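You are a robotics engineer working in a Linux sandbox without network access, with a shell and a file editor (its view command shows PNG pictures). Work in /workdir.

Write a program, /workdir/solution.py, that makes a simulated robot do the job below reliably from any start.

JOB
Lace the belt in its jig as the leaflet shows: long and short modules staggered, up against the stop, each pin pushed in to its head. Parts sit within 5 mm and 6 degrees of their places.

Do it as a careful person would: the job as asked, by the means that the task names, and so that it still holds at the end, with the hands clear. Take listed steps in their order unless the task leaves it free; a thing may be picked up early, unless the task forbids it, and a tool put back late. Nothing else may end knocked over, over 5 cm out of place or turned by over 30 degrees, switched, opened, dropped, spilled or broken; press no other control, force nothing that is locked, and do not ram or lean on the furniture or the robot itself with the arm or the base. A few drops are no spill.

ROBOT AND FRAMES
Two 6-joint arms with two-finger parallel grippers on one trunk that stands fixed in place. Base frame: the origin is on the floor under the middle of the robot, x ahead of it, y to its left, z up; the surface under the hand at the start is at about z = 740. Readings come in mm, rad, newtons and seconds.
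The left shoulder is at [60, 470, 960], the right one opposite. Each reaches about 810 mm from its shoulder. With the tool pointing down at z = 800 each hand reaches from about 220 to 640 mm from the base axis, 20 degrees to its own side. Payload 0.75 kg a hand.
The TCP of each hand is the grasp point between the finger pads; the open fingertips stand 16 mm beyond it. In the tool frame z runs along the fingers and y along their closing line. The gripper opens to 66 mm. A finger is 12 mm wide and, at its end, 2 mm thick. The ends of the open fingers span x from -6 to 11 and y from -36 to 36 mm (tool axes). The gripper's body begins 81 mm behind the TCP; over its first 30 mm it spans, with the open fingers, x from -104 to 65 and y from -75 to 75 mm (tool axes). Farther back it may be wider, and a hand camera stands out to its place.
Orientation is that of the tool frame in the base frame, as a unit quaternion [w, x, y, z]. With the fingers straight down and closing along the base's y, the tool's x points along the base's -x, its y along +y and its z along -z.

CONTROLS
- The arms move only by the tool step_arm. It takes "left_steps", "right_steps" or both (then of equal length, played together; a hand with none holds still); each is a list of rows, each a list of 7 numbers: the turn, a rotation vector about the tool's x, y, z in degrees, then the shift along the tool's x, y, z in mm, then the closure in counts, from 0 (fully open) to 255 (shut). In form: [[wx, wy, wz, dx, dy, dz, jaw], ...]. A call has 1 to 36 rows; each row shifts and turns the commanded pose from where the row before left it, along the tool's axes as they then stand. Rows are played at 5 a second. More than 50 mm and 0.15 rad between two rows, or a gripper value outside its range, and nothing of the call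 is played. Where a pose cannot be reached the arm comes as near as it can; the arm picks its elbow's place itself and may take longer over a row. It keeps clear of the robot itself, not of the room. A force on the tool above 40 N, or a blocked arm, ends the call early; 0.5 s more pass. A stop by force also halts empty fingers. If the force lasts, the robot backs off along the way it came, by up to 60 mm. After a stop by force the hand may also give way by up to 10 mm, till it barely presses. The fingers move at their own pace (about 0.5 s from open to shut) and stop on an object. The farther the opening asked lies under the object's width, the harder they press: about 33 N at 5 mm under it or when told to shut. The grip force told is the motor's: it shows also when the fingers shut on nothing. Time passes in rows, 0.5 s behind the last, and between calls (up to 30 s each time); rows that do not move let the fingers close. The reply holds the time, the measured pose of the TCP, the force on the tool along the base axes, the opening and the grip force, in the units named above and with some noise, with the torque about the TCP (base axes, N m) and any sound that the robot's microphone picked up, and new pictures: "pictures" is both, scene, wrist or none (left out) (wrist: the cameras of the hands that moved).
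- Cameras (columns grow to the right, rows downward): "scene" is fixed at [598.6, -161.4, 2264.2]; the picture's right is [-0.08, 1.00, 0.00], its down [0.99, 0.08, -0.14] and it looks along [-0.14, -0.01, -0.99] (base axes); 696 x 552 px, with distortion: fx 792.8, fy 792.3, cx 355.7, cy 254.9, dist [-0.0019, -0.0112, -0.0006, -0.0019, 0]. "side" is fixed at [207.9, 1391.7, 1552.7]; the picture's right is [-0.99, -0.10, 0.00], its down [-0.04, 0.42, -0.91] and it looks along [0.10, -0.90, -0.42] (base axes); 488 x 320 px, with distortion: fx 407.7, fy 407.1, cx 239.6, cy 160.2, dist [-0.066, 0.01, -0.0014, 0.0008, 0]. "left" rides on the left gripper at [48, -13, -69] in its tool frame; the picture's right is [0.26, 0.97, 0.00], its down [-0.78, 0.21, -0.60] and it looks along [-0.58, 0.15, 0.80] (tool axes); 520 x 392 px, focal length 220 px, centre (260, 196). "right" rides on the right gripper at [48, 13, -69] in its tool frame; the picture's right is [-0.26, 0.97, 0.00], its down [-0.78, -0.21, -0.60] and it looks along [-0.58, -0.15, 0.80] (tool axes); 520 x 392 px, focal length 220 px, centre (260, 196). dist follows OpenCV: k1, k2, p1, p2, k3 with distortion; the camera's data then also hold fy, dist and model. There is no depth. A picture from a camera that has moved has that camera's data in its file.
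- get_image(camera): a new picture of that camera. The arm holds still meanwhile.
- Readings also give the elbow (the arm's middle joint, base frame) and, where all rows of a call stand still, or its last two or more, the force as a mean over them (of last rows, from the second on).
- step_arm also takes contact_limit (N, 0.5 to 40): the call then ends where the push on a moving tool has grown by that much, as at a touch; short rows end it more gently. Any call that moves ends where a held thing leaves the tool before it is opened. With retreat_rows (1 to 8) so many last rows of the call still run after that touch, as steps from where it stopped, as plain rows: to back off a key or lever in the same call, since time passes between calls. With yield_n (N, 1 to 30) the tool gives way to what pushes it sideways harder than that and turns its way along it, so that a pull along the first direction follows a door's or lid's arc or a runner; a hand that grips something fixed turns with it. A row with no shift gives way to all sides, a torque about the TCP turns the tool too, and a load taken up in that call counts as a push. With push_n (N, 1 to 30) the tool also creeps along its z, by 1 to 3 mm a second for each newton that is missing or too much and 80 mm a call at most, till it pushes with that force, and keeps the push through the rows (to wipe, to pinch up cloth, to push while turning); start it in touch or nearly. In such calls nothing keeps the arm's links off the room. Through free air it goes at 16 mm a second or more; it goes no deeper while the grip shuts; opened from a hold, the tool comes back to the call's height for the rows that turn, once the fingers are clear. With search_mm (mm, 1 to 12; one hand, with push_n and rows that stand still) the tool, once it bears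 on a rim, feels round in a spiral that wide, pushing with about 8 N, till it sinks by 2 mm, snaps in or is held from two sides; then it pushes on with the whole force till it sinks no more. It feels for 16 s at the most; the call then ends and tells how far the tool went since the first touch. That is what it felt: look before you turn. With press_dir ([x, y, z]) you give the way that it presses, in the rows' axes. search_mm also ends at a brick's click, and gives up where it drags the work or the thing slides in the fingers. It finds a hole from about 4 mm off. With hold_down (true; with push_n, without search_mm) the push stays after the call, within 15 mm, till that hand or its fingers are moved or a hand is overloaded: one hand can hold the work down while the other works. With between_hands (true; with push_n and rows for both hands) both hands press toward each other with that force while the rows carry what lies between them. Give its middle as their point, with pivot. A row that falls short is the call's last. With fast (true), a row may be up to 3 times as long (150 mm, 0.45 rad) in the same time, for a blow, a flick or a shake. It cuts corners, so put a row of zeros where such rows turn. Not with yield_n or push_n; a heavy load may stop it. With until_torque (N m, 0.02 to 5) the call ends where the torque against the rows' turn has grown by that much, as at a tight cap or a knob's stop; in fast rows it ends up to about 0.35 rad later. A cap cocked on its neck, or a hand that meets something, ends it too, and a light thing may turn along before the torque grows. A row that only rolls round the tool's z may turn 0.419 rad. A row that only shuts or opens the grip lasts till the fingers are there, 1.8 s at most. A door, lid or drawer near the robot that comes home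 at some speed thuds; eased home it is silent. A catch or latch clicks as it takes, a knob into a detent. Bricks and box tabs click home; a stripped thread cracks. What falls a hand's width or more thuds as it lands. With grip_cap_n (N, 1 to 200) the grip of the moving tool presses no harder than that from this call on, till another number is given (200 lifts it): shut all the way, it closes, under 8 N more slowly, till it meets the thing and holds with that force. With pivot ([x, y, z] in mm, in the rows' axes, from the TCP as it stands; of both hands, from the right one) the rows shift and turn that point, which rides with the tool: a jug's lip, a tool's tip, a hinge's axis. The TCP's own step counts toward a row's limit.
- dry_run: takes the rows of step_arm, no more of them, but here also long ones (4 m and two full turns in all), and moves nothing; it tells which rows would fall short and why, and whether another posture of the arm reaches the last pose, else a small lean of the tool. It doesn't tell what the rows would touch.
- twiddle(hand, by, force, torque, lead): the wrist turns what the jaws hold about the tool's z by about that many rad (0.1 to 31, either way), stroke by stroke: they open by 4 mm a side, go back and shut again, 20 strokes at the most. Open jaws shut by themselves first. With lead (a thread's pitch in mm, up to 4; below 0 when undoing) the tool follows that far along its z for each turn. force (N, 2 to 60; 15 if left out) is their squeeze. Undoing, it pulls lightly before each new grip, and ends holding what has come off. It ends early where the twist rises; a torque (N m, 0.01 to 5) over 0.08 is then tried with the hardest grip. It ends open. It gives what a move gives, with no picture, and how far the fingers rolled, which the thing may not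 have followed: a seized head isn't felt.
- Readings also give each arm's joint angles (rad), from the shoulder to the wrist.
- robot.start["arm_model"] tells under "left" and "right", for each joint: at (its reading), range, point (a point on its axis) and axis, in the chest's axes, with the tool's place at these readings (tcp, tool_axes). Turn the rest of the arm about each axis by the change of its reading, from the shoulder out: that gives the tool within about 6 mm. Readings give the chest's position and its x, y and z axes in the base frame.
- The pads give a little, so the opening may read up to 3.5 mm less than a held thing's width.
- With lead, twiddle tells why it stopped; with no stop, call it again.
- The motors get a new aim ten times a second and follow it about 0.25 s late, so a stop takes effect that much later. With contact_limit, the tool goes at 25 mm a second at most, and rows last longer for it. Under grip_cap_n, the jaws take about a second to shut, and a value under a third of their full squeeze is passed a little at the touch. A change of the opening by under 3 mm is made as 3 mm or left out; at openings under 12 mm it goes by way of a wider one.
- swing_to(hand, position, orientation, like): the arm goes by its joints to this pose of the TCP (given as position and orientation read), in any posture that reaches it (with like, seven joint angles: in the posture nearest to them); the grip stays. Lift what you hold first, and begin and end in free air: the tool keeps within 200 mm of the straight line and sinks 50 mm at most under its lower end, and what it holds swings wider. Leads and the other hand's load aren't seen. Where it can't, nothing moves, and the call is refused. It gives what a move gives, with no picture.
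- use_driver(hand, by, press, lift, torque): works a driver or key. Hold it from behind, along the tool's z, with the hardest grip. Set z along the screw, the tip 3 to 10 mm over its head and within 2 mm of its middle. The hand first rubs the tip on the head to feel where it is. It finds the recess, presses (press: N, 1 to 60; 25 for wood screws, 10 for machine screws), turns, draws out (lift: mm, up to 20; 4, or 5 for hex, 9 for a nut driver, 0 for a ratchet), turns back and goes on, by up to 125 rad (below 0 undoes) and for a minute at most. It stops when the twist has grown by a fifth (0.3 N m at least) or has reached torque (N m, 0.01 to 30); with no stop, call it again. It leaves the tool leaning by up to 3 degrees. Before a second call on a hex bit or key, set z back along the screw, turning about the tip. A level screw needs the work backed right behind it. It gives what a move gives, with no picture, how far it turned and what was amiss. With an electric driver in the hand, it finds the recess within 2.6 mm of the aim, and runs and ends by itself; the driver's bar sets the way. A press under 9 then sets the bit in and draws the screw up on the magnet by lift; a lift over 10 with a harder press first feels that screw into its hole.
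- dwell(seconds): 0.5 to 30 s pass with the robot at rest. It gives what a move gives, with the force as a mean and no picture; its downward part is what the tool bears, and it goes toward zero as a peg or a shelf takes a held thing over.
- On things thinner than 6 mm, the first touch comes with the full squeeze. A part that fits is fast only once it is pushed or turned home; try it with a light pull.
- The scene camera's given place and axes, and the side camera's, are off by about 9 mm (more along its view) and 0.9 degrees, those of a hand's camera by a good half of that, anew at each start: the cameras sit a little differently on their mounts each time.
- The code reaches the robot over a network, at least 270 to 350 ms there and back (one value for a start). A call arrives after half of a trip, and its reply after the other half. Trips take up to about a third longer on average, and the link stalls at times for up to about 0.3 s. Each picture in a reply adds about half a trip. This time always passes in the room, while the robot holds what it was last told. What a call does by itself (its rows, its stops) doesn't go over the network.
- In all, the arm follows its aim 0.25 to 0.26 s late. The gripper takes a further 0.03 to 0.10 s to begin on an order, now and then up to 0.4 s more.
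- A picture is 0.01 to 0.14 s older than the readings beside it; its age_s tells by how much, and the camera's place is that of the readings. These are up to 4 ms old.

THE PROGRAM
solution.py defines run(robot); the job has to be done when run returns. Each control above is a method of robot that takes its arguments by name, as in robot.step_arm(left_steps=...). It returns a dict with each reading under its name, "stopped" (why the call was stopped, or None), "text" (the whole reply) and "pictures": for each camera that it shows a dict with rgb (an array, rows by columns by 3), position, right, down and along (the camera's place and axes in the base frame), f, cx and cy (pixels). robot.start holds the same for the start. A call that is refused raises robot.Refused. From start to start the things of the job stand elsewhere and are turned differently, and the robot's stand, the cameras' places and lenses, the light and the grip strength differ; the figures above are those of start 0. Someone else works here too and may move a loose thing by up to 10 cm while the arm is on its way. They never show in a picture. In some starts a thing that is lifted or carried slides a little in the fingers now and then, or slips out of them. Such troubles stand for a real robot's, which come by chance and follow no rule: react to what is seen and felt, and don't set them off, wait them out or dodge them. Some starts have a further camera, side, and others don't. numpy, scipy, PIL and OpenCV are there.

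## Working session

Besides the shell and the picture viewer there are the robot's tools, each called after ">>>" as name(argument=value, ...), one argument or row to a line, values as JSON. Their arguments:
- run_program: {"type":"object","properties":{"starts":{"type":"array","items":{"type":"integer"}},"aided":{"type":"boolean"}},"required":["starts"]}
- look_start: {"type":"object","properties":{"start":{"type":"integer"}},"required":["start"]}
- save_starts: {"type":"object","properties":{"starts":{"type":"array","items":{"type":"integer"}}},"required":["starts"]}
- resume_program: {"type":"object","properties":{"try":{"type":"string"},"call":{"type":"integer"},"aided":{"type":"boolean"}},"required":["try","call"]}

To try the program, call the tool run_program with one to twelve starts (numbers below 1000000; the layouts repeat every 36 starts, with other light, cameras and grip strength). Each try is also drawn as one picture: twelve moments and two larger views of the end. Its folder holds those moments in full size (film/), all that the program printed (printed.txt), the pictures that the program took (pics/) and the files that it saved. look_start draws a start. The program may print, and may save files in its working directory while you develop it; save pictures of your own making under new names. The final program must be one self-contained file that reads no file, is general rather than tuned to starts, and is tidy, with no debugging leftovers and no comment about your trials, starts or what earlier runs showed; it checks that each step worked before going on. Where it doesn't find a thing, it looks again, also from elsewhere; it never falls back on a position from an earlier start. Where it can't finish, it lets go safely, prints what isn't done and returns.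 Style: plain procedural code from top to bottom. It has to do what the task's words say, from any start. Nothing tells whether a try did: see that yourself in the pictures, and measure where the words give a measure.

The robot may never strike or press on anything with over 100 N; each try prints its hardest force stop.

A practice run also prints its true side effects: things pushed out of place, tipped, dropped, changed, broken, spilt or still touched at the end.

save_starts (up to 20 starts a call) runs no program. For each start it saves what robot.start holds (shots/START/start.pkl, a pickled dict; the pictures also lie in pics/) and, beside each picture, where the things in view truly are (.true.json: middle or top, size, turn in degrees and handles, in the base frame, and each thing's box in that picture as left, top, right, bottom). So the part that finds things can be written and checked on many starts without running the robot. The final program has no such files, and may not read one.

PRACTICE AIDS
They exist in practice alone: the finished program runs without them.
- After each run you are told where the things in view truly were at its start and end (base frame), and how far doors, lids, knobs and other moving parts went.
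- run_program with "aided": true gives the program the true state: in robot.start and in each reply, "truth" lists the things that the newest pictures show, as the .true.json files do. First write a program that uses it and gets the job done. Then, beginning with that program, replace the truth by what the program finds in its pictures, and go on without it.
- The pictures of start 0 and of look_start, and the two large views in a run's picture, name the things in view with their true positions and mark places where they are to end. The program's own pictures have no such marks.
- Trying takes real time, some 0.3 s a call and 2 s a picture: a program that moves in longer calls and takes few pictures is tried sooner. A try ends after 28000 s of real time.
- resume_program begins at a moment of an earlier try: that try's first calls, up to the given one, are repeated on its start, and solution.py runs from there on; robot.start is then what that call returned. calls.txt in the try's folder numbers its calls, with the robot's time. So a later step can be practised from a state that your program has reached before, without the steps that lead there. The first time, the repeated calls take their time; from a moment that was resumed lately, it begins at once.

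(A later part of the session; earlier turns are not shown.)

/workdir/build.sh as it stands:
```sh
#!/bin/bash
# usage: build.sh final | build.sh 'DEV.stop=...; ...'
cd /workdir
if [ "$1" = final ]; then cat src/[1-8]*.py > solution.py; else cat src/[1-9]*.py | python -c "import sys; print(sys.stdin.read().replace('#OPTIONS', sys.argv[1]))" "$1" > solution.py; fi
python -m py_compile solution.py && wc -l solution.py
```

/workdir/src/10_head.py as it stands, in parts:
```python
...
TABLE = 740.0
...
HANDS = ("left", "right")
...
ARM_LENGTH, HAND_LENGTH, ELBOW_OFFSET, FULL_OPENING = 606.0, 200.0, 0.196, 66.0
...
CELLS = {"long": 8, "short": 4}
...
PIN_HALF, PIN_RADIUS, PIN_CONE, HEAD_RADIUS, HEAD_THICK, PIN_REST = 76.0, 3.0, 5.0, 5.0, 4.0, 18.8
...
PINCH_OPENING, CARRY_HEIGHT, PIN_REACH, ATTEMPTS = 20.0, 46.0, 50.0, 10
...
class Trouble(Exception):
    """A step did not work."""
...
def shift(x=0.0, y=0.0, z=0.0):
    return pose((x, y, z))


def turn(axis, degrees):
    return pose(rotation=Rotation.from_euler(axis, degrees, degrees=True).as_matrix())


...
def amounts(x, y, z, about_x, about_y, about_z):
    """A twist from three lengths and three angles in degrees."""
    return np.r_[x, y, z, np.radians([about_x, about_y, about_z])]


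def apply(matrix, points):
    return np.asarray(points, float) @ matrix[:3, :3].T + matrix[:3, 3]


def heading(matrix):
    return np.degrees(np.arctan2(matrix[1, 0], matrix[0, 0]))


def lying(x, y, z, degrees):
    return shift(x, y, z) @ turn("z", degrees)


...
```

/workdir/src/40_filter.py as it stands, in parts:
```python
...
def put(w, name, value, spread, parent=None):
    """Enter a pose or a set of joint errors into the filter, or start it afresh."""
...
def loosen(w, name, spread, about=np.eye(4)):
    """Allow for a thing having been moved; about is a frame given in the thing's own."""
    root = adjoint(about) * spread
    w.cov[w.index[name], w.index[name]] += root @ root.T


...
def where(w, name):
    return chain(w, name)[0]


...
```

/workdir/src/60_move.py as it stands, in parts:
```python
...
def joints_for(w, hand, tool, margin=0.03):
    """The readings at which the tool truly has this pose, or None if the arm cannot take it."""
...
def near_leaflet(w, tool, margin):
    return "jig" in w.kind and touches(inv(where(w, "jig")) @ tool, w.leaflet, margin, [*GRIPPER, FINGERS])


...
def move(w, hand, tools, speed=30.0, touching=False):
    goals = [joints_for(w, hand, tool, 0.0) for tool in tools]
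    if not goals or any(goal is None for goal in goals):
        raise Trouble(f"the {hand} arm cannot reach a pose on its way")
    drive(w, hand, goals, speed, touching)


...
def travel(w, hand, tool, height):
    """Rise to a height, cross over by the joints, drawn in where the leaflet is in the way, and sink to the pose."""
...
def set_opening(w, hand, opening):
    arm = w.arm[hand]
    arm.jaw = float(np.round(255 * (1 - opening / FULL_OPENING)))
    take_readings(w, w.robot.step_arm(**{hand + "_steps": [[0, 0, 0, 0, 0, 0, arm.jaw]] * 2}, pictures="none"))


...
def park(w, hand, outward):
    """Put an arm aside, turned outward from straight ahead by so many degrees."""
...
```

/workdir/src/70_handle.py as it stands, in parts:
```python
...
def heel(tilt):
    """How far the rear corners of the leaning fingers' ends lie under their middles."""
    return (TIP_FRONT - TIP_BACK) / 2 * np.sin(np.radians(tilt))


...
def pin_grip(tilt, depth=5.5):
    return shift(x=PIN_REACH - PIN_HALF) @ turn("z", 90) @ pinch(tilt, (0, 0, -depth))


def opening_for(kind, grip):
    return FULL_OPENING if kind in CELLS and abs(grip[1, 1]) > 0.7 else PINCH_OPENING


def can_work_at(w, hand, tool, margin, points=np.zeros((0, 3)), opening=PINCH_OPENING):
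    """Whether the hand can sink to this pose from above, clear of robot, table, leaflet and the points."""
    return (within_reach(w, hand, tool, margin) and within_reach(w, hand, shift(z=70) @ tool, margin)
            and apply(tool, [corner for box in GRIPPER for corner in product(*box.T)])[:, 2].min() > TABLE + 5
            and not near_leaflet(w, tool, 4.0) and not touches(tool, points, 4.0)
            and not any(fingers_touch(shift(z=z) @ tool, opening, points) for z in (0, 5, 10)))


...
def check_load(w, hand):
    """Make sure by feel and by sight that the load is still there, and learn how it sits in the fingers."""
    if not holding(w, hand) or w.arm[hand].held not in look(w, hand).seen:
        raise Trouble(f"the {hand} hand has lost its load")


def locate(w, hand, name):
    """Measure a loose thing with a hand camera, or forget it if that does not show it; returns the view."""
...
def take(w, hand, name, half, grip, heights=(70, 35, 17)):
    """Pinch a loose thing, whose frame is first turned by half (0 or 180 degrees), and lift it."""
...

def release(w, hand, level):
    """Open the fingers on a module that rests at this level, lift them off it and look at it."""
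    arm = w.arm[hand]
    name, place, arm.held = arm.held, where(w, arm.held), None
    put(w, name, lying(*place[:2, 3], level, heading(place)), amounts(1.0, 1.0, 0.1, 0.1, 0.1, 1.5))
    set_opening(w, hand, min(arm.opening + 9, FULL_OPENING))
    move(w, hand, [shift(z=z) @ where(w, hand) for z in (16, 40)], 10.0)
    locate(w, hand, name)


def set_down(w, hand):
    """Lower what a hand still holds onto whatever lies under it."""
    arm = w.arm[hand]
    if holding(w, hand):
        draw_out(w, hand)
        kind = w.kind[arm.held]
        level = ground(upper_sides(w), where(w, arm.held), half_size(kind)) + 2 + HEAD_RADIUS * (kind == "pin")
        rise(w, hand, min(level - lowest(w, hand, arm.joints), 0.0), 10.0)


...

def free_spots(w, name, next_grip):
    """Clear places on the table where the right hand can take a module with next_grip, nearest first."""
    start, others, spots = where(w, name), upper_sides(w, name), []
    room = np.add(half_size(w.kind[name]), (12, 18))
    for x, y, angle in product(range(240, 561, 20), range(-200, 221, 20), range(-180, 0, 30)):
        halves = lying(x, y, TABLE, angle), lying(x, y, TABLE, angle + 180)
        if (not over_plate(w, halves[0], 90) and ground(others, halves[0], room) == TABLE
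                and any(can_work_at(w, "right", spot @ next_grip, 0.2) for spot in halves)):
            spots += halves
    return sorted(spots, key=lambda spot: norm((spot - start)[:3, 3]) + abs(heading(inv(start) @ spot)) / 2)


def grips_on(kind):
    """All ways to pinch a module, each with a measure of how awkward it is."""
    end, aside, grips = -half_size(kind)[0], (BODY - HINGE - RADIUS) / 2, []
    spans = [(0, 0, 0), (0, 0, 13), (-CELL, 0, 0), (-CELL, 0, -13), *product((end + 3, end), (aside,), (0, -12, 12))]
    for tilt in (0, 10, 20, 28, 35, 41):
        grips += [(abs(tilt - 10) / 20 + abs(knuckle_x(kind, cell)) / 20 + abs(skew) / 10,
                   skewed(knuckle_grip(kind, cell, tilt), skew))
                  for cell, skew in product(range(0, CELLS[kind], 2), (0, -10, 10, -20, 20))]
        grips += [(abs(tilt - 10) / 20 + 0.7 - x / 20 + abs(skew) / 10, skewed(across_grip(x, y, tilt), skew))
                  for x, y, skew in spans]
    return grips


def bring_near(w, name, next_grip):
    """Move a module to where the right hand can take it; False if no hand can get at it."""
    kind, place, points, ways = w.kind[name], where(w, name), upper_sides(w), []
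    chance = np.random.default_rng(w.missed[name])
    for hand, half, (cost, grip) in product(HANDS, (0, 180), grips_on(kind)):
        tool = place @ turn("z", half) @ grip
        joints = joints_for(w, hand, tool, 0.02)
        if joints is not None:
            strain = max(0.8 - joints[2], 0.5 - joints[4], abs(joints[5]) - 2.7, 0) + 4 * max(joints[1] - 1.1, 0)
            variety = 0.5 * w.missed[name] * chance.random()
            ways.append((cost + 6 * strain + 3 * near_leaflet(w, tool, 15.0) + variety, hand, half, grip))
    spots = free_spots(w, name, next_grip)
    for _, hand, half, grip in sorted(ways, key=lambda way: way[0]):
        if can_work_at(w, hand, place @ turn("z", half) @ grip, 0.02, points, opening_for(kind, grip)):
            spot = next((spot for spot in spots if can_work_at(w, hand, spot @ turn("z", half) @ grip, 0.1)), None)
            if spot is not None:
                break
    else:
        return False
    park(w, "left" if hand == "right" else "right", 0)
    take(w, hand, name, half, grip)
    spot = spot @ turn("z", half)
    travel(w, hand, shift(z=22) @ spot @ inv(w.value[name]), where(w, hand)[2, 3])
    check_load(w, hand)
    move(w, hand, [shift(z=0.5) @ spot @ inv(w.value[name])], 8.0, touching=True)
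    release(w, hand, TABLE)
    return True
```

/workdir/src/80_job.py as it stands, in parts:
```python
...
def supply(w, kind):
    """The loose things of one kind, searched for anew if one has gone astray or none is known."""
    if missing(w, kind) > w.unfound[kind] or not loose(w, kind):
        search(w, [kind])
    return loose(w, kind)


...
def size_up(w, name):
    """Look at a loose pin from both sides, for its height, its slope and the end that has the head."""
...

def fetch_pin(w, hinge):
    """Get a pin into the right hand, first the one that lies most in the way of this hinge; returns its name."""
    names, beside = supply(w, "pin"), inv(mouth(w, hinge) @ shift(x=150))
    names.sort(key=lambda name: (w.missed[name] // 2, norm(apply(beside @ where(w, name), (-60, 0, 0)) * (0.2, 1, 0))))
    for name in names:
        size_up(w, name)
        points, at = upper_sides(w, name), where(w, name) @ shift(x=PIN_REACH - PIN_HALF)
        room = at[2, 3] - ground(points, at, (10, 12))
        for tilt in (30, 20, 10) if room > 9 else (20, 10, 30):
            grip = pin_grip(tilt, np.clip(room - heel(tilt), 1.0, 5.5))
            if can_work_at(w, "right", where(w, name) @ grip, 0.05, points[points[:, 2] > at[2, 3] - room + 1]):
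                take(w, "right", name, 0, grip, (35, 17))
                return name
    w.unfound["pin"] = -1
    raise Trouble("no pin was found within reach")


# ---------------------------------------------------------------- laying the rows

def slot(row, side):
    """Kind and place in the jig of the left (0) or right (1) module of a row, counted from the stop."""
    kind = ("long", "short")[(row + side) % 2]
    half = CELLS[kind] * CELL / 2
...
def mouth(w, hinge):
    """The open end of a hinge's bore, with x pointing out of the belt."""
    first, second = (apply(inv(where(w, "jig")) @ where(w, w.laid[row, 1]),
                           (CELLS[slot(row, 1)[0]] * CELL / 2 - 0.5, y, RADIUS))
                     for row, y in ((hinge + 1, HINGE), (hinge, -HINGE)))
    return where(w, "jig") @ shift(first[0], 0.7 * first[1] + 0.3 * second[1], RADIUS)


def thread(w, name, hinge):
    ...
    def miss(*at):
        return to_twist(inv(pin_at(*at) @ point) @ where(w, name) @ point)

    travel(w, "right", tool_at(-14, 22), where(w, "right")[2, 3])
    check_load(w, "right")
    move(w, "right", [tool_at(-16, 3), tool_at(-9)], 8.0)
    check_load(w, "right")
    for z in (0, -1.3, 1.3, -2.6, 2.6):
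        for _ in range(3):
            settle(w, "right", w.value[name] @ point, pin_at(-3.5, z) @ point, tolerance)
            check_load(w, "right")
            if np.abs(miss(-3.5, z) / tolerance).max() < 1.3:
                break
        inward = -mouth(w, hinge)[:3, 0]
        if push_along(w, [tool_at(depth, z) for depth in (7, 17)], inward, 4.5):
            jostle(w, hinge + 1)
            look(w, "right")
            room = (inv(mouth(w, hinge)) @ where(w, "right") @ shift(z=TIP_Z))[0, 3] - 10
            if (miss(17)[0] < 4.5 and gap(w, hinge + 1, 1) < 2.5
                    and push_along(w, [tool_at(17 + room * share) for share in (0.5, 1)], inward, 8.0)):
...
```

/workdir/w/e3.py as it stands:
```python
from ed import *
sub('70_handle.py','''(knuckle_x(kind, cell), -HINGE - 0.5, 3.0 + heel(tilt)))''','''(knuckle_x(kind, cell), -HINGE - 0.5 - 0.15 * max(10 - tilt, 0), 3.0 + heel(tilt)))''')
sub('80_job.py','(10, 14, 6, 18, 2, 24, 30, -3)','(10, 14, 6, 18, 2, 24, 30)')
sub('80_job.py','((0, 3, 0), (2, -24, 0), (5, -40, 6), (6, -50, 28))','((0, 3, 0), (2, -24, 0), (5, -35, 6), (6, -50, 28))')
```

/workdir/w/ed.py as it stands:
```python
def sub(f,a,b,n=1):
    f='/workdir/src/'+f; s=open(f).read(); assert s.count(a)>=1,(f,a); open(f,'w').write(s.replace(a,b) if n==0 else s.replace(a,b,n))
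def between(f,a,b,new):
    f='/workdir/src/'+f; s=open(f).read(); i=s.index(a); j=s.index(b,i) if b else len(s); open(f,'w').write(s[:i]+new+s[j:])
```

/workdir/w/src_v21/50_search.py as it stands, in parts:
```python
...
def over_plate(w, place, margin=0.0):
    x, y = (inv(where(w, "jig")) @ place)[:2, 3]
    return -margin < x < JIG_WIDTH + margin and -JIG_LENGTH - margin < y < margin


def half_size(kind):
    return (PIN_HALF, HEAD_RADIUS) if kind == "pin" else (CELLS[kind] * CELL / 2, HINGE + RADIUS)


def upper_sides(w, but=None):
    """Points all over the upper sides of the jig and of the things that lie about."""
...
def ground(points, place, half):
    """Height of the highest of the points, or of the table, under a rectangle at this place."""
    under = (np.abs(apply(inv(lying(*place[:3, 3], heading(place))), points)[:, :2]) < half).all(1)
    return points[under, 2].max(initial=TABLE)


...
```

```bash
cd /workdir/w && cat > e5.py <<'E'
from ed import *
between('70_handle.py','def release(w, hand, level):','def set_down(','''def release(w, hand, level):
    """Open the fingers on a thing that rests at this level, lift them off it and look at it."""
    arm = w.arm[hand]
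    name, place, arm.held = arm.held, where(w, arm.held), None
    put(w, name, lying(*place[:2, 3], level, heading(place)), amounts(1.0, 1.0, 0.1, 0.1, 0.1, 1.5))
    if w.kind[name] == "pin":
        loosen(w, name, amounts(1, 4, 1, 0, 1, 3))
    set_opening(w, hand, min(arm.opening + 9, FULL_OPENING))
    move(w, hand, [shift(z=z) @ where(w, hand) for z in (16, 40)], 10.0)
    locate(w, hand, name)


''')
between('70_handle.py','def free_spots(w, name, next_grip):','def grips_on(','''def like_ways(kind):
    """The turns, in degrees, after which a thing looks the same."""
    return (0, 180) if kind in CELLS else (0,)


def free_spots(w, name, next_grip):
    """Clear places on the table where the right hand can take a thing with next_grip, nearest first."""
    kind, start, others, spots = w.kind[name], where(w, name), upper_sides(w, name), []
    room, level = np.add(half_size(kind), (12, 18)), TABLE + (PIN_RADIUS + 1) * (kind == "pin")
    for x, y, angle in product(range(240, 561, 20), range(-200, 221, 20), range(-180, 0, 30)):
        alike = [lying(x, y, level, angle + half) for half in like_ways(kind)]
        if (not over_plate(w, alike[0], 90) and ground(others, alike[0], room) == TABLE
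                and any(can_work_at(w, "right", spot @ next_grip, 0.2) for spot in alike)):
            spots += alike
    return sorted(spots, key=lambda spot: norm((spot - start)[:3, 3]) + abs(heading(inv(start) @ spot)) / 2)


''')
sub('70_handle.py','''    """All ways to pinch a module, each with a measure of how awkward it is."""
''','''    """All ways to pinch a thing, each with a measure of how awkward it is."""
    if kind == "pin":
        return [(abs(tilt - 10) / 20, shift(x) @ turn("z", half) @ pin_grip(tilt, 3.0 - heel(tilt)))
                for tilt, (x, half) in product((0, 10, 20), ((0, 0), (50, 0), (0, 180), (-50, 180)))]
''')
between('70_handle.py','def bring_near(w, name, next_grip):',None,'''def bring_near(w, name, next_grip):
    """Move a loose thing to where the right hand can take it; False if no hand can get at it."""
    kind, place, ways = w.kind[name], where(w, name), []
    points, chance = upper_sides(w, name if kind == "pin" else None), np.random.default_rng(w.missed[name])
    for hand, half, (cost, grip) in product(HANDS, like_ways(kind), grips_on(kind)):
        tool = place @ turn("z", half) @ grip
        joints = joints_for(w, hand, tool, 0.02)
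        if joints is not None:
            strain = max(0.8 - joints[2], 0.5 - joints[4], abs(joints[5]) - 2.7, 0) + 4 * max(joints[1] - 1.1, 0)
            variety = 0.5 * w.missed[name] * chance.random()
            ways.append((cost + 6 * strain + 3 * near_leaflet(w, tool, 15.0) + variety, hand, half, grip))
    spots = free_spots(w, name, next_grip)
    for _, hand, half, grip in sorted(ways, key=lambda way: way[0]):
        if can_work_at(w, hand, place @ turn("z", half) @ grip, 0.02, points, opening_for(kind, grip)):
            spot = next((spot for spot in spots if can_work_at(w, hand, spot @ turn("z", half) @ grip, 0.1)), None)
            if spot is not None:
                break
    else:
        return False
    park(w, "left" if hand == "right" else "right", 0)
    take(w, hand, name, half, grip)
    spot = spot @ turn("z", half)
    travel(w, hand, shift(z=22) @ spot @ inv(w.value[name]), where(w, hand)[2, 3])
    check_load(w, hand)
    move(w, hand, [shift(z=0.5) @ spot @ inv(w.value[name])], 8.0, touching=True)
    release(w, hand, spot[2, 3])
    return True


''')
between('80_job.py','def fetch_pin(w, hinge):','# ---------------------------------------------------------------- laying','''def fetch_pin(w, hinge):
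    """Get a pin into the right hand, first the one that lies most in the way of this hinge; returns its name."""
    names, beside = supply(w, "pin"), inv(mouth(w, hinge) @ shift(x=150))
    names.sort(key=lambda name: (w.missed[name] // 2, norm(apply(beside @ where(w, name), (-60, 0, 0)) * (0.2, 1, 0))))
    for _ in range(2):
        for name in names:
            size_up(w, name)
            points, at = upper_sides(w, name), where(w, name) @ shift(x=PIN_REACH - PIN_HALF)
            room = at[2, 3] - ground(points, at, (10, 12))
            for tilt in (30, 20, 10) if room > 9 else (20, 10, 30):
                grip = pin_grip(tilt, np.clip(room - heel(tilt), 1.0, 5.5))
                if can_work_at(w, "right", where(w, name) @ grip, 0.05, points[points[:, 2] > at[2, 3] - room + 1]):
                    park(w, "left", 40)
                    take(w, "right", name, 0, grip, (35, 17))
                    return name
        if not any(bring_near(w, name, pin_grip(20, 2.0)) for name in names):
            break
    w.unfound["pin"] = -1
    raise Trouble("no pin was found within reach")


''')
E
python e5.py; cd ..; grep -n "== pin (3" runs/048_start234/log.txt | head -2;  awk 'length>120' src/[1-8]*.py; sed -n '/^def size_up/,/^def fetch_pin/p' src/80_job.py | head -20
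```

```text
381:== pin (3,) call 794 t=0 cpu=111
390:== pin (3,) call 799 t=1937.5 cpu=111
def size_up(w, name):
    """Look at a loose pin from both sides, for its height, its slope and the end that has the head."""
    set_opening(w, "right", FULL_OPENING)
    loosen(w, name, amounts(2, 2, 1, 0, 0.5, 1.0))
    widths = np.zeros(2)
    for aside, half in product((-35, 35), (0, 180)):
        place = lying(*where(w, name)[:3, 3], heading(where(w, name)))
        tool = place @ shift(0, aside, 65) @ turn("z", half) @ pin_grip(30)
        if abs(wrap(heading(inv(where(w, "jig")) @ place) + half)) <= 90 and can_work_at(w, "right", tool, 0.02):
            travel(w, "right", tool, TABLE + 90)
            view = locate(w, "right", name)
            widths = np.maximum(widths, [end_width(w, view, name, end) for end in (-1, 1)])
    if widths[0] > max(widths[1], 8.3) or widths[0] < 4 < widths[1] < 7.7:
        put(w, name, where(w, name) @ turn("z", 180), amounts(3, 2, 2, 0, 1, 1))


def fetch_pin(w, hinge):
```

```bash
cd /workdir/w && cat > e6.py <<'E'
from ed import *
sub('80_job.py','''                    park(w, "left", 40)
                    take(w, "right", name, 0, grip, (35, 17))''','''                    take(w, "right", name, 0, grip, (35, 17))''')
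sub('80_job.py','''    for _ in range(2):
        for name in names:
            size_up(w, name)''','''    for _ in range(3):
        park(w, "left", 40)
        for name in names:
            size_up(w, name)''')
E
python e6.py; cd ..; cp runs/048_start234/state_794.pkl w/s.pkl; ./build.sh 'DEV.shown=16; DEV.resume="/workdir/w/s.pkl"'
```

```text
2005 solution.py
```

>>> resume_program(
  try="048_start234",
  call=794,
  aided=true,
)

```text
start 234: the program ran to its end; ended at 2210 s after 114 calls; force stops 0; side effects: none; picture: runs/049_start234/film.png
truly, at the start (base frame, mm): long belt module middle [303.0, 255.0, 747.0], turned -88.0 degrees; short belt module middle [254.0, 135.0, 747.0], turned -88.0 degrees; long belt module middle [297.0, 4.0, 747.0], turned -93.0 degrees; short belt module middle [440.0, 284.0, 747.0], turned 131.0 degrees; hinge pin middle [274.0, -507.0, 759.0], turned -85.0 degrees; long belt module middle [370.0, 136.0, 747.0], turned -83.0 degrees; short belt module middle [463.0, -21.0, 747.0], turned -90.0 degrees; hinge pin middle [311.0, -504.0, 759.0], turned -85.0 degrees; long belt module middle [579.0, 237.0, 747.0], turned -177.0 degrees; short belt module middle [471.0, 86.0, 747.0], turned -114.0 degrees; hinge pin middle [349.0, -501.0, 759.0], turned -85.0 degrees; long belt module middle [574.0, -2.0, 747.0], turned 65.0 degrees; short belt module middle [575.0, 152.0, 747.0], turned -48.0 degrees; hinge pin middle [387.0, -498.0, 759.0], turned -85.0 degrees
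truly, at the end (base frame, mm): long belt module middle [391.0, -199.0, 765.0], turned -90.0 degrees; short belt module middle [466.0, -124.0, 765.0], turned -90.0 degrees; long belt module middle [504.0, -149.0, 765.0], turned 90.0 degrees; short belt module middle [354.0, -224.0, 765.0], turned 91.0 degrees; hinge pin middle [410.0, -176.0, 764.0], turned -90.0 degrees; long belt module middle [466.0, -199.0, 765.0], turned -90.0 degrees; short belt module middle [504.0, -224.0, 765.0], turned -90.0 degrees; hinge pin middle [372.0, -176.0, 764.0], turned -89.0 degrees; long belt module middle [353.0, -149.0, 765.0], turned 90.0 degrees; short belt module middle [429.0, -224.0, 765.0], turned -90.0 degrees; hinge pin middle [448.0, -176.0, 764.0], turned -90.0 degrees; long belt module middle [429.0, -149.0, 765.0], turned -90.0 degrees; short belt module middle [391.0, -124.0, 765.0], turned -90.0 degrees; hinge pin middle [485.0, -177.0, 764.0], turned -90.0 degrees; pin rest middle [330.0, -500.0, 750.0], turned -85.0 degrees
NOTES
  0
OUTS {3: [105.6, 51.8, 3.8, 3.8], 0: [4.2], 1: [4.0], 2: [5.2, 3.8]}
END calls 908 pics 210 real 147s cpu 10s laid 10 laced 4 zero [-3.5 -2.9  3.9 10.6 11.2 21.1] [  2.6   7.  -11.4 -16.8  30.2  27. ]
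```

```bash
cd /workdir && cp -r src w/src_v22 && ./build.sh 'DEV.shown=6'
```

```text
2005 solution.py
```

>>> run_program(
  starts=[237,238,239,240,241,242,243,244],
  aided=true,
)

```text
start 237: the program ran to its end; ended at 1784 s after 784 calls; force stops 0; side effects: none; picture: runs/050_start237/film.png
truly, at the start (base frame, mm): long belt module middle [322.0, 126.0, 747.0], turned -174.0 degrees; short belt module middle [325.0, 24.0, 747.0], turned -58.0 degrees; long belt module middle [314.0, -89.0, 747.0], turned -98.0 degrees; short belt module middle [414.0, 237.0, 747.0], turned -92.0 degrees; hinge pin middle [378.0, -548.0, 759.0], turned -76.0 degrees; long belt module middle [421.0, -25.0, 747.0], turned -98.0 degrees; short belt module middle [427.0, -131.0, 747.0], turned -43.0 degrees; hinge pin middle [415.0, -539.0, 759.0], turned -76.0 degrees; long belt module middle [459.0, 113.0, 747.0], turned 164.0 degrees; short belt module middle [512.0, 15.0, 747.0], turned -90.0 degrees; hinge pin middle [452.0, -529.0, 759.0], turned -76.0 degrees; long belt module middle [523.0, -88.0, 747.0], turned -83.0 degrees; short belt module middle [607.0, -68.0, 747.0], turned 15.0 degrees; hinge pin middle [489.0, -520.0, 759.0], turned -76.0 degrees
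truly, at the end (base frame, mm): long belt module middle [441.0, -299.0, 765.0], turned 90.0 degrees; short belt module middle [517.0, -224.0, 765.0], turned -90.0 degrees; long belt module middle [554.0, -250.0, 765.0], turned 90.0 degrees; short belt module middle [404.0, -324.0, 765.0], turned -89.0 degrees; hinge pin middle [423.0, -276.0, 764.0], turned -90.0 degrees; long belt module middle [517.0, -299.0, 765.0], turned -90.0 degrees; short belt module middle [554.0, -324.0, 765.0], turned 90.0 degrees; hinge pin middle [460.0, -276.0, 764.0], turned -90.0 degrees; long belt module middle [404.0, -249.0, 765.0], turned 90.0 degrees; short belt module middle [441.0, -224.0, 765.0], turned -90.0 degrees; hinge pin middle [498.0, -276.0, 764.0], turned -90.0 degrees; long belt module middle [479.0, -249.0, 765.0], turned -90.0 degrees; short belt module middle [479.0, -324.0, 765.0], turned -90.0 degrees; hinge pin middle [535.0, -277.0, 764.0], turned -90.0 degrees; pin rest middle [433.0, -530.0, 750.0], turned -76.0 degrees
NOTES
  c234 MISHAP short 2 lies otherwise than expected
  c388 MISHAP short 2 lies otherwise than expected
  c424 MISHAP long 4 lies otherwise than expected
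  c450 MISHAP long 4 lies otherwise than expected
  c464 MISHAP SLIP [None, 'long 4'] z [794]
  c469 MISHAP long 4 lies otherwise than expected
  12
OUTS {0: [102.6, 47.6, 3.8, 4.4], 1: [107.6, 50.2, 3.8, 4.0], 2: [106.6, 48.2, 3.8, 4.0], 3: [108.0, 51.8, 3.8, 3.8]}
END calls 784 pics 187 real 915s cpu 116s laid 10 laced 4 zero [ 20.5   4.   -4.7 -37.6 -21.6 -31.5] [ -36.5   56.1 -109.     1.    28.8   18.2]

start 238: the program ran to its end; ended at 1905 s after 795 calls; force stops 0; side effects: none; picture: runs/050_start238/film.png
truly, at the start (base frame, mm): long belt module middle [306.0, 176.0, 747.0], turned -90.0 degrees; short belt module middle [311.0, 74.0, 747.0], turned -101.0 degrees; long belt module middle [315.0, -41.0, 747.0], turned -88.0 degrees; short belt module middle [457.0, 252.0, 747.0], turned 160.0 degrees; hinge pin middle [532.0, -587.0, 759.0], turned -68.0 degrees; long belt module middle [423.0, 68.0, 747.0], turned -92.0 degrees; short belt module middle [430.0, -70.0, 747.0], turned 179.0 degrees; hinge pin middle [567.0, -573.0, 759.0], turned -68.0 degrees; long belt module middle [588.0, 280.0, 747.0], turned -12.0 degrees; short belt module middle [522.0, 105.0, 747.0], turned -80.0 degrees; hinge pin middle [603.0, -559.0, 759.0], turned -68.0 degrees; long belt module middle [521.0, -35.0, 747.0], turned 58.0 degrees; short belt module middle [626.0, 114.0, 747.0], turned 63.0 degrees; hinge pin middle [638.0, -544.0, 759.0], turned -68.0 degrees; pin rest middle [583.0, -563.0, 750.0], turned -68.0 degrees; roll middle [390.0, -1030.0, 750.0], turned -40.0 degrees
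truly, at the end (base frame, mm): long belt module middle [440.0, -249.0, 765.0], turned -90.0 degrees; short belt module middle [516.0, -174.0, 765.0], turned 90.0 degrees; long belt module middle [554.0, -200.0, 765.0], turned 90.0 degrees; short belt module middle [402.0, -274.0, 765.0], turned 91.0 degrees; hinge pin middle [497.0, -227.0, 764.0], turned -91.0 degrees; long belt module middle [479.0, -199.0, 765.0], turned -90.0 degrees; short belt module middle [554.0, -274.0, 765.0], turned -90.0 degrees; hinge pin middle [535.0, -227.0, 764.0], turned -90.0 degrees; long belt module middle [402.0, -199.0, 765.0], turned -90.0 degrees; short belt module middle [478.0, -274.0, 765.0], turned -90.0 degrees; hinge pin middle [459.0, -226.0, 764.0], turned -90.0 degrees; long belt module middle [516.0, -249.0, 765.0], turned 90.0 degrees; short belt module middle [440.0, -174.0, 765.0], turned 90.0 degrees; hinge pin middle [421.0, -226.0, 764.0], turned -90.0 degrees; pin rest middle [583.0, -563.0, 750.0], turned -68.0 degrees
NOTES
  c68 tamp (0, 0) [ 0.7 -2.3  0.1 -0.  -0.  -0.2]
  c81 MISHAP short 4 lies otherwise than expected
  c718 LAG 17.2 to go
  3
OUTS {0: [106.2, 50.6, 3.8, 4.2], 1: [105.4, 50.4, 3.8, 3.8], 2: [104.4, 51.4, 3.8, 5.0, 3.8], 3: [107.6, 52.4, 4.0, 4.0]}
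END calls 795 pics 191 real 898s cpu 88s laid 10 laced 4 zero [  8.2   3.3  -3.3 -34.5  23.8  19.3] [ 26.5   1.1  -1.1 -41.9 -19.3  58.4]

start 239: the program ran to its end; ended at 1680 s after 720 calls; force stops 0; side effects: none; picture: runs/050_start239/film.png
truly, at the start (base frame, mm): long belt module middle [255.0, 103.0, 747.0], turned -90.0 degrees; short belt module middle [261.0, -41.0, 747.0], turned -99.0 degrees; long belt module middle [261.0, -141.0, 747.0], turned -75.0 degrees; short belt module middle [352.0, 156.0, 747.0], turned -20.0 degrees; hinge pin middle [289.0, -584.0, 759.0], turned -93.0 degrees; long belt module middle [378.0, -36.0, 747.0], turned 73.0 degrees; short belt module middle [367.0, -181.0, 747.0], turned -118.0 degrees; hinge pin middle [327.0, -586.0, 759.0], turned -93.0 degrees; long belt module middle [522.0, 157.0, 747.0], turned -37.0 degrees; short belt module middle [465.0, -35.0, 747.0], turned -93.0 degrees; hinge pin middle [365.0, -588.0, 759.0], turned -93.0 degrees; long belt module middle [488.0, -131.0, 747.0], turned -139.0 degrees; short belt module middle [596.0, -72.0, 747.0], turned 91.0 degrees; hinge pin middle [403.0, -590.0, 759.0], turned -93.0 degrees; belt leaflet middle [675.0, -391.0, 873.0], turned -95.0 degrees
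truly, at the end (base frame, mm): long belt module middle [392.0, -349.0, 765.0], turned 90.0 degrees; short belt module middle [467.0, -274.0, 765.0], turned 90.0 degrees; long belt module middle [504.0, -299.0, 765.0], turned 90.0 degrees; short belt module middle [354.0, -374.0, 765.0], turned -89.0 degrees; hinge pin middle [373.0, -326.0, 764.0], turned -89.0 degrees; long belt module middle [467.0, -349.0, 765.0], turned -90.0 degrees; short belt module middle [504.0, -374.0, 765.0], turned 90.0 degrees; hinge pin middle [410.0, -326.0, 764.0], turned -90.0 degrees; long belt module middle [353.0, -299.0, 765.0], turned -90.0 degrees; short belt module middle [429.0, -374.0, 765.0], turned -90.0 degrees; hinge pin middle [448.0, -326.0, 764.0], turned -90.0 degrees; long belt module middle [429.0, -299.0, 765.0], turned 90.0 degrees; short belt module middle [391.0, -274.0, 765.0], turned 90.0 degrees; hinge pin middle [485.0, -326.0, 764.0], turned -90.0 degrees; pin rest middle [348.0, -584.0, 750.0], turned -93.0 degrees; belt leaflet middle [675.0, -391.0, 873.0], turned -95.0 degrees
NOTES
  c499 MISHAP SLIP ['long 5', None] z [784]
  c508 MISHAP long 5 lies otherwise than expected
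  c651 LAG 51.1 to go
  3
OUTS {0: [107.0, 51.0, 4.0, 4.4], 1: [105.8, 48.0, 3.8, 4.8, 3.8], 2: [108.2, 50.6, 3.8, 4.8, 3.8], 3: [106.0, 99.2, 40.6, 3.8, 4.0]}
END calls 720 pics 170 real 876s cpu 91s laid 10 laced 4 zero [ -2.9  -3.1   2.9  13.   19.7 -18.9] [-15.3  -5.8   0.6  42.1  28.8 -14.1]

start 240: the program ran to its end; ended at 1715 s after 736 calls; force stops 0; side effects: none; picture: runs/050_start240/film.png
truly, at the start (base frame, mm): long belt module middle [282.0, 177.0, 747.0], turned -120.0 degrees; short belt module middle [245.0, 68.0, 747.0], turned -96.0 degrees; long belt module middle [296.0, -32.0, 747.0], turned -84.0 degrees; short belt module middle [461.0, 157.0, 747.0], turned -179.0 degrees; hinge pin middle [302.0, -538.0, 759.0], turned -62.0 degrees; long belt module middle [375.0, 65.0, 747.0], turned -93.0 degrees; short belt module middle [432.0, -61.0, 747.0], turned -89.0 degrees; hinge pin middle [335.0, -520.0, 759.0], turned -62.0 degrees; long belt module middle [544.0, 234.0, 747.0], turned 85.0 degrees; short belt module middle [469.0, 49.0, 747.0], turned -106.0 degrees; hinge pin middle [369.0, -502.0, 759.0], turned -62.0 degrees; long belt module middle [557.0, -70.0, 747.0], turned -25.0 degrees; short belt module middle [573.0, 53.0, 747.0], turned 80.0 degrees; hinge pin middle [403.0, -484.0, 759.0], turned -62.0 degrees
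truly, at the end (base frame, mm): long belt module middle [391.0, -249.0, 765.0], turned 90.0 degrees; short belt module middle [466.0, -174.0, 765.0], turned 90.0 degrees; long belt module middle [504.0, -199.0, 765.0], turned 90.0 degrees; short belt module middle [353.0, -274.0, 765.0], turned 91.0 degrees; hinge pin middle [372.0, -226.0, 764.0], turned -89.0 degrees; long belt module middle [466.0, -249.0, 765.0], turned -90.0 degrees; short belt module middle [504.0, -274.0, 765.0], turned -90.0 degrees; hinge pin middle [410.0, -227.0, 764.0], turned -90.0 degrees; long belt module middle [353.0, -200.0, 765.0], turned 91.0 degrees; short belt module middle [429.0, -274.0, 765.0], turned -90.0 degrees; hinge pin middle [448.0, -226.0, 764.0], turned -90.0 degrees; long belt module middle [429.0, -199.0, 765.0], turned -90.0 degrees; short belt module middle [391.0, -174.0, 765.0], turned 90.0 degrees; hinge pin middle [485.0, -226.0, 764.0], turned -90.0 degrees; pin rest middle [352.0, -508.0, 750.0], turned -62.0 degrees
NOTES
  c278 MISHAP SLIP [None, 'short 1'] z [783]
  1
OUTS {0: [104.2, 48.6, 3.8, 4.8, 4.0], 1: [105.0, 50.6, 3.8, 4.6, 3.8], 2: [104.6, 49.0, 4.0, 4.2], 3: [105.4, 48.8, 4.0, 3.8]}
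END calls 736 pics 172 real 868s cpu 77s laid 10 laced 4 zero [ 24.9   2.8  -4.4 -52.6 -15.1  46.4] [ -1.1 -10.8  18.   22.9 -25.   13.2]

start 241: the program ran to its end; ended at 1722 s after 756 calls; force stops 0; side effects: none; picture: runs/050_start241/film.png
truly, at the start (base frame, mm): long belt module middle [299.0, 198.0, 747.0], turned -40.0 degrees; short belt module middle [245.0, 77.0, 747.0], turned -91.0 degrees; long belt module middle [263.0, -43.0, 747.0], turned -80.0 degrees; short belt module middle [446.0, 308.0, 747.0], turned -109.0 degrees; hinge pin middle [357.0, -555.0, 759.0], turned -86.0 degrees; long belt module middle [357.0, 39.0, 747.0], turned -86.0 degrees; short belt module middle [373.0, -73.0, 747.0], turned 138.0 degrees; hinge pin middle [395.0, -553.0, 759.0], turned -86.0 degrees; long belt module middle [558.0, 185.0, 747.0], turned -152.0 degrees; short belt module middle [480.0, 79.0, 747.0], turned -69.0 degrees; hinge pin middle [433.0, -550.0, 759.0], turned -86.0 degrees; long belt module middle [461.0, -52.0, 747.0], turned -88.0 degrees; short belt module middle [557.0, -8.0, 747.0], turned 9.0 degrees; hinge pin middle [471.0, -547.0, 759.0], turned -86.0 degrees; belt leaflet middle [711.0, -291.0, 873.0], turned -102.0 degrees
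truly, at the end (base frame, mm): long belt module middle [391.0, -249.0, 765.0], turned -90.0 degrees; short belt module middle [467.0, -174.0, 765.0], turned 90.0 degrees; long belt module middle [504.0, -199.0, 765.0], turned 90.0 degrees; short belt module middle [354.0, -274.0, 765.0], turned -89.0 degrees; hinge pin middle [373.0, -226.0, 764.0], turned -90.0 degrees; long belt module middle [429.0, -199.0, 765.0], turned -90.0 degrees; short belt module middle [504.0, -274.0, 765.0], turned -90.0 degrees; hinge pin middle [410.0, -226.0, 764.0], turned -90.0 degrees; long belt module middle [354.0, -199.0, 765.0], turned 90.0 degrees; short belt module middle [391.0, -174.0, 765.0], turned -90.0 degrees; hinge pin middle [448.0, -226.0, 764.0], turned -90.0 degrees; long belt module middle [467.0, -249.0, 765.0], turned -90.0 degrees; short belt module middle [429.0, -274.0, 765.0], turned -90.0 degrees; hinge pin middle [485.0, -227.0, 764.0], turned -90.0 degrees; pin rest middle [415.0, -548.0, 750.0], turned -86.0 degrees; belt leaflet middle [711.0, -291.0, 873.0], turned -102.0 degrees
NOTES
  c49 MISHAP long 2 lies otherwise than expected
  c297 MISHAP SLIP [None, 'short 3'] z [785]
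  2
OUTS {0: [107.8, 54.2, 4.0, 4.4], 1: [105.2, 50.4, 3.8, 4.8, 3.6], 2: [107.4, 53.0, 3.8, 4.8, 3.8], 3: [105.4, 52.0, 3.8, 3.8]}
END calls 756 pics 182 real 871s cpu 81s laid 10 laced 4 zero [ 10.1  -1.9   1.8  -7.6 -27.7 -80.4] [-29.5 -12.1  16.8  72.9   2.6 113.5]

start 242: the program ran to its end; ended at 1799 s after 754 calls; force stops 0; side effects: none; picture: runs/050_start242/film.png
truly, at the start (base frame, mm): long belt module middle [249.0, 137.0, 747.0], turned -83.0 degrees; short belt module middle [278.0, 19.0, 747.0], turned -101.0 degrees; long belt module middle [281.0, -92.0, 747.0], turned -104.0 degrees; short belt module middle [334.0, 186.0, 747.0], turned -111.0 degrees; hinge pin middle [408.0, -662.0, 759.0], turned -70.0 degrees; long belt module middle [364.0, 28.0, 747.0], turned -88.0 degrees; short belt module middle [418.0, -109.0, 747.0], turned -98.0 degrees; hinge pin middle [444.0, -650.0, 759.0], turned -70.0 degrees; long belt module middle [498.0, 136.0, 747.0], turned -167.0 degrees; short belt module middle [482.0, -5.0, 747.0], turned 122.0 degrees; hinge pin middle [480.0, -637.0, 759.0], turned -70.0 degrees; long belt module middle [571.0, -116.0, 747.0], turned 2.0 degrees; short belt module middle [573.0, -1.0, 747.0], turned -84.0 degrees; hinge pin middle [516.0, -624.0, 759.0], turned -70.0 degrees
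truly, at the end (base frame, mm): long belt module middle [391.0, -299.0, 765.0], turned -90.0 degrees; short belt module middle [466.0, -224.0, 765.0], turned 90.0 degrees; long belt module middle [504.0, -249.0, 765.0], turned 90.0 degrees; short belt module middle [353.0, -324.0, 765.0], turned -89.0 degrees; hinge pin middle [372.0, -276.0, 764.0], turned -90.0 degrees; long belt module middle [466.0, -299.0, 765.0], turned -90.0 degrees; short belt module middle [504.0, -324.0, 765.0], turned 90.0 degrees; hinge pin middle [410.0, -277.0, 764.0], turned -90.0 degrees; long belt module middle [354.0, -249.0, 765.0], turned 90.0 degrees; short belt module middle [429.0, -324.0, 765.0], turned 90.0 degrees; hinge pin middle [448.0, -277.0, 764.0], turned -90.0 degrees; long belt module middle [429.0, -249.0, 765.0], turned -90.0 degrees; short belt module middle [391.0, -224.0, 765.0], turned -90.0 degrees; hinge pin middle [485.0, -276.0, 764.0], turned -90.0 degrees; pin rest middle [461.0, -640.0, 750.0], turned -71.0 degrees; belt leaflet middle [757.0, -309.0, 873.0], turned -85.0 degrees
NOTES
  c92 tamp (0, 1) [ 0.9 -1.5 -0.1 -0.   0.1 -0.3]
  c106 MISHAP short 2 lies otherwise than expected
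  c332 LAG 51.9 to go
  c499 LAG 42.1 to go
  c542 MISHAP SLIP ['long 1', None] z [780]
  c661 MISHAP SLIP [None, 'pin 1'] z [798]
  6
OUTS {0: [104.0, 47.0, 4.0, 4.6, 3.8], 1: [105.2, 99.0, 44.0, 3.8, 4.2], 2: [103.8, 87.6, 30.8, 3.8, 4.2], 3: [104.4, 48.4, 4.0, 4.0]}
END calls 754 pics 181 real 928s cpu 98s laid 10 laced 4 zero [ 12.3  -5.5   8.6  14.6 -16.9 -52.1] [ 18.7 -30.1  60.2  -5.8 -59.6  30.2]

start 243: the program ran to its end; ended at 1818 s after 760 calls; force stops 0; side effects: none; picture: runs/050_start243/film.png
truly, at the start (base frame, mm): long belt module middle [247.0, 182.0, 747.0], turned -89.0 degrees; short belt module middle [252.0, 52.0, 747.0], turned -70.0 degrees; long belt module middle [298.0, -56.0, 747.0], turned 35.0 degrees; short belt module middle [357.0, 280.0, 747.0], turned 9.0 degrees; hinge pin middle [468.0, -481.0, 759.0], turned -97.0 degrees; long belt module middle [383.0, 103.0, 747.0], turned -101.0 degrees; short belt module middle [404.0, -75.0, 747.0], turned -28.0 degrees; hinge pin middle [506.0, -486.0, 759.0], turned -97.0 degrees; long belt module middle [509.0, 193.0, 747.0], turned -3.0 degrees; short belt module middle [505.0, 78.0, 747.0], turned -124.0 degrees; hinge pin middle [543.0, -490.0, 759.0], turned -97.0 degrees; long belt module middle [495.0, -34.0, 747.0], turned -100.0 degrees; short belt module middle [619.0, 111.0, 747.0], turned -128.0 degrees; hinge pin middle [581.0, -495.0, 759.0], turned -97.0 degrees; belt leaflet middle [704.0, -171.0, 873.0], turned -81.0 degrees
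truly, at the end (base frame, mm): long belt module middle [392.0, -249.0, 765.0], turned 90.0 degrees; short belt module middle [467.0, -174.0, 765.0], turned 90.0 degrees; long belt module middle [504.0, -199.0, 765.0], turned -90.0 degrees; short belt module middle [354.0, -274.0, 765.0], turned -89.0 degrees; hinge pin middle [485.0, -226.0, 764.0], turned -90.0 degrees; long belt module middle [429.0, -199.0, 765.0], turned -90.0 degrees; short belt module middle [504.0, -274.0, 765.0], turned 90.0 degrees; hinge pin middle [448.0, -226.0, 764.0], turned -90.0 degrees; long belt module middle [354.0, -199.0, 765.0], turned -90.0 degrees; short belt module middle [429.0, -274.0, 765.0], turned -90.0 degrees; hinge pin middle [410.0, -226.0, 764.0], turned -90.0 degrees; long belt module middle [467.0, -249.0, 765.0], turned -90.0 degrees; short belt module middle [391.0, -174.0, 765.0], turned -90.0 degrees; hinge pin middle [373.0, -226.0, 764.0], turned -90.0 degrees; pin rest middle [525.0, -485.0, 750.0], turned -97.0 degrees
NOTES
  0
OUTS {0: [105.4, 50.2, 3.8, 5.8, 3.8], 1: [104.8, 50.6, 3.6, 4.2], 2: [105.0, 48.2, 3.8, 4.6, 3.8], 3: [103.2, 48.8, 3.8, 4.0]}
END calls 760 pics 183 real 920s cpu 83s laid 10 laced 4 zero [14.4  2.3 -5.3 18.2  8.8  1.8] [ 14.5 -26.   49.3 -23.5 -12.8  12.4]

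start 244: the program ran to its end; ended at 2078 s after 875 calls; force stops 0; side effects: none; picture: runs/050_start244/film.png
truly, at the start (base frame, mm): long belt module middle [279.0, 278.0, 747.0], turned 77.0 degrees; short belt module middle [290.0, 129.0, 747.0], turned -98.0 degrees; long belt module middle [261.0, 16.0, 747.0], turned -77.0 degrees; short belt module middle [385.0, 265.0, 747.0], turned -119.0 degrees; hinge pin middle [283.0, -409.0, 759.0], turned -114.0 degrees; long belt module middle [378.0, 111.0, 747.0], turned -67.0 degrees; short belt module middle [359.0, -13.0, 747.0], turned 6.0 degrees; hinge pin middle [318.0, -425.0, 759.0], turned -114.0 degrees; long belt module middle [609.0, 231.0, 747.0], turned -136.0 degrees; short belt module middle [478.0, 145.0, 747.0], turned -105.0 degrees; hinge pin middle [353.0, -440.0, 759.0], turned -114.0 degrees; long belt module middle [488.0, 5.0, 747.0], turned 56.0 degrees; short belt module middle [601.0, 112.0, 747.0], turned -78.0 degrees; hinge pin middle [388.0, -455.0, 759.0], turned -114.0 degrees
truly, at the end (base frame, mm): long belt module middle [391.0, -199.0, 765.0], turned -90.0 degrees; short belt module middle [466.0, -124.0, 765.0], turned 90.0 degrees; long belt module middle [504.0, -150.0, 765.0], turned 90.0 degrees; short belt module middle [354.0, -224.0, 765.0], turned 91.0 degrees; hinge pin middle [372.0, -176.0, 764.0], turned -90.0 degrees; long belt module middle [429.0, -149.0, 765.0], turned -90.0 degrees; short belt module middle [504.0, -224.0, 765.0], turned -90.0 degrees; hinge pin middle [410.0, -176.0, 764.0], turned -90.0 degrees; long belt module middle [353.0, -149.0, 765.0], turned 90.0 degrees; short belt module middle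 [429.0, -224.0, 765.0], turned -90.0 degrees; hinge pin middle [448.0, -176.0, 764.0], turned -90.0 degrees; long belt module middle [467.0, -199.0, 765.0], turned 90.0 degrees; short belt module middle [391.0, -124.0, 765.0], turned -90.0 degrees; hinge pin middle [485.0, -177.0, 764.0], turned -90.0 degrees; pin rest middle [338.0, -431.0, 750.0], turned -114.0 degrees; belt leaflet middle [691.0, -281.0, 873.0], turned -81.0 degrees
NOTES
  c50 MISHAP long 5 lies otherwise than expected
  c86 MISHAP SLIP [None, 'long 5'] z [783]
  c570 MISHAP the fingers do not get down beside long 3
  c629 LAG 15.7 to go
  c756 MISHAP SLIP [None, 'short 2'] z [781]
  5
OUTS {0: [104.4, 49.8, 3.6, 4.4], 1: [105.8, 49.6, 3.6, 4.0], 2: [105.6, 50.0, 3.6, 4.8, 3.6], 3: [104.4, 50.0, 3.6, 3.6]}
END calls 875 pics 208 real 1016s cpu 90s laid 10 laced 4 zero [ -7.6   0.2  -3.2  44.6 -12.  -34.1] [-11.3   2.4  -3.3  -2.3  32.8  -3.6]
```

```bash
cd /workdir && cat build.sh && wc -l src/*.py && diff -r src w/src_v22 && echo same; ls runs | tail -5
```

```text
#!/bin/bash
# usage: build.sh final | build.sh 'DEV.stop=...; ...'
cd /workdir
if [ "$1" = final ]; then cat src/[1-8]*.py > solution.py; else cat src/[1-9]*.py | python -c "import sys; print(sys.stdin.read().replace('#OPTIONS', sys.argv[1]))" "$1" > solution.py; fi
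python -m py_compile solution.py && wc -l solution.py
  121 src/10_head.py
  117 src/20_find.py
  181 src/30_edges.py
  272 src/40_filter.py
  197 src/50_search.py
  197 src/60_move.py
  220 src/70_handle.py
  465 src/80_job.py
  234 src/90_dev.py
 2004 total
same
050_start240
050_start241
050_start242
050_start243
050_start244
```

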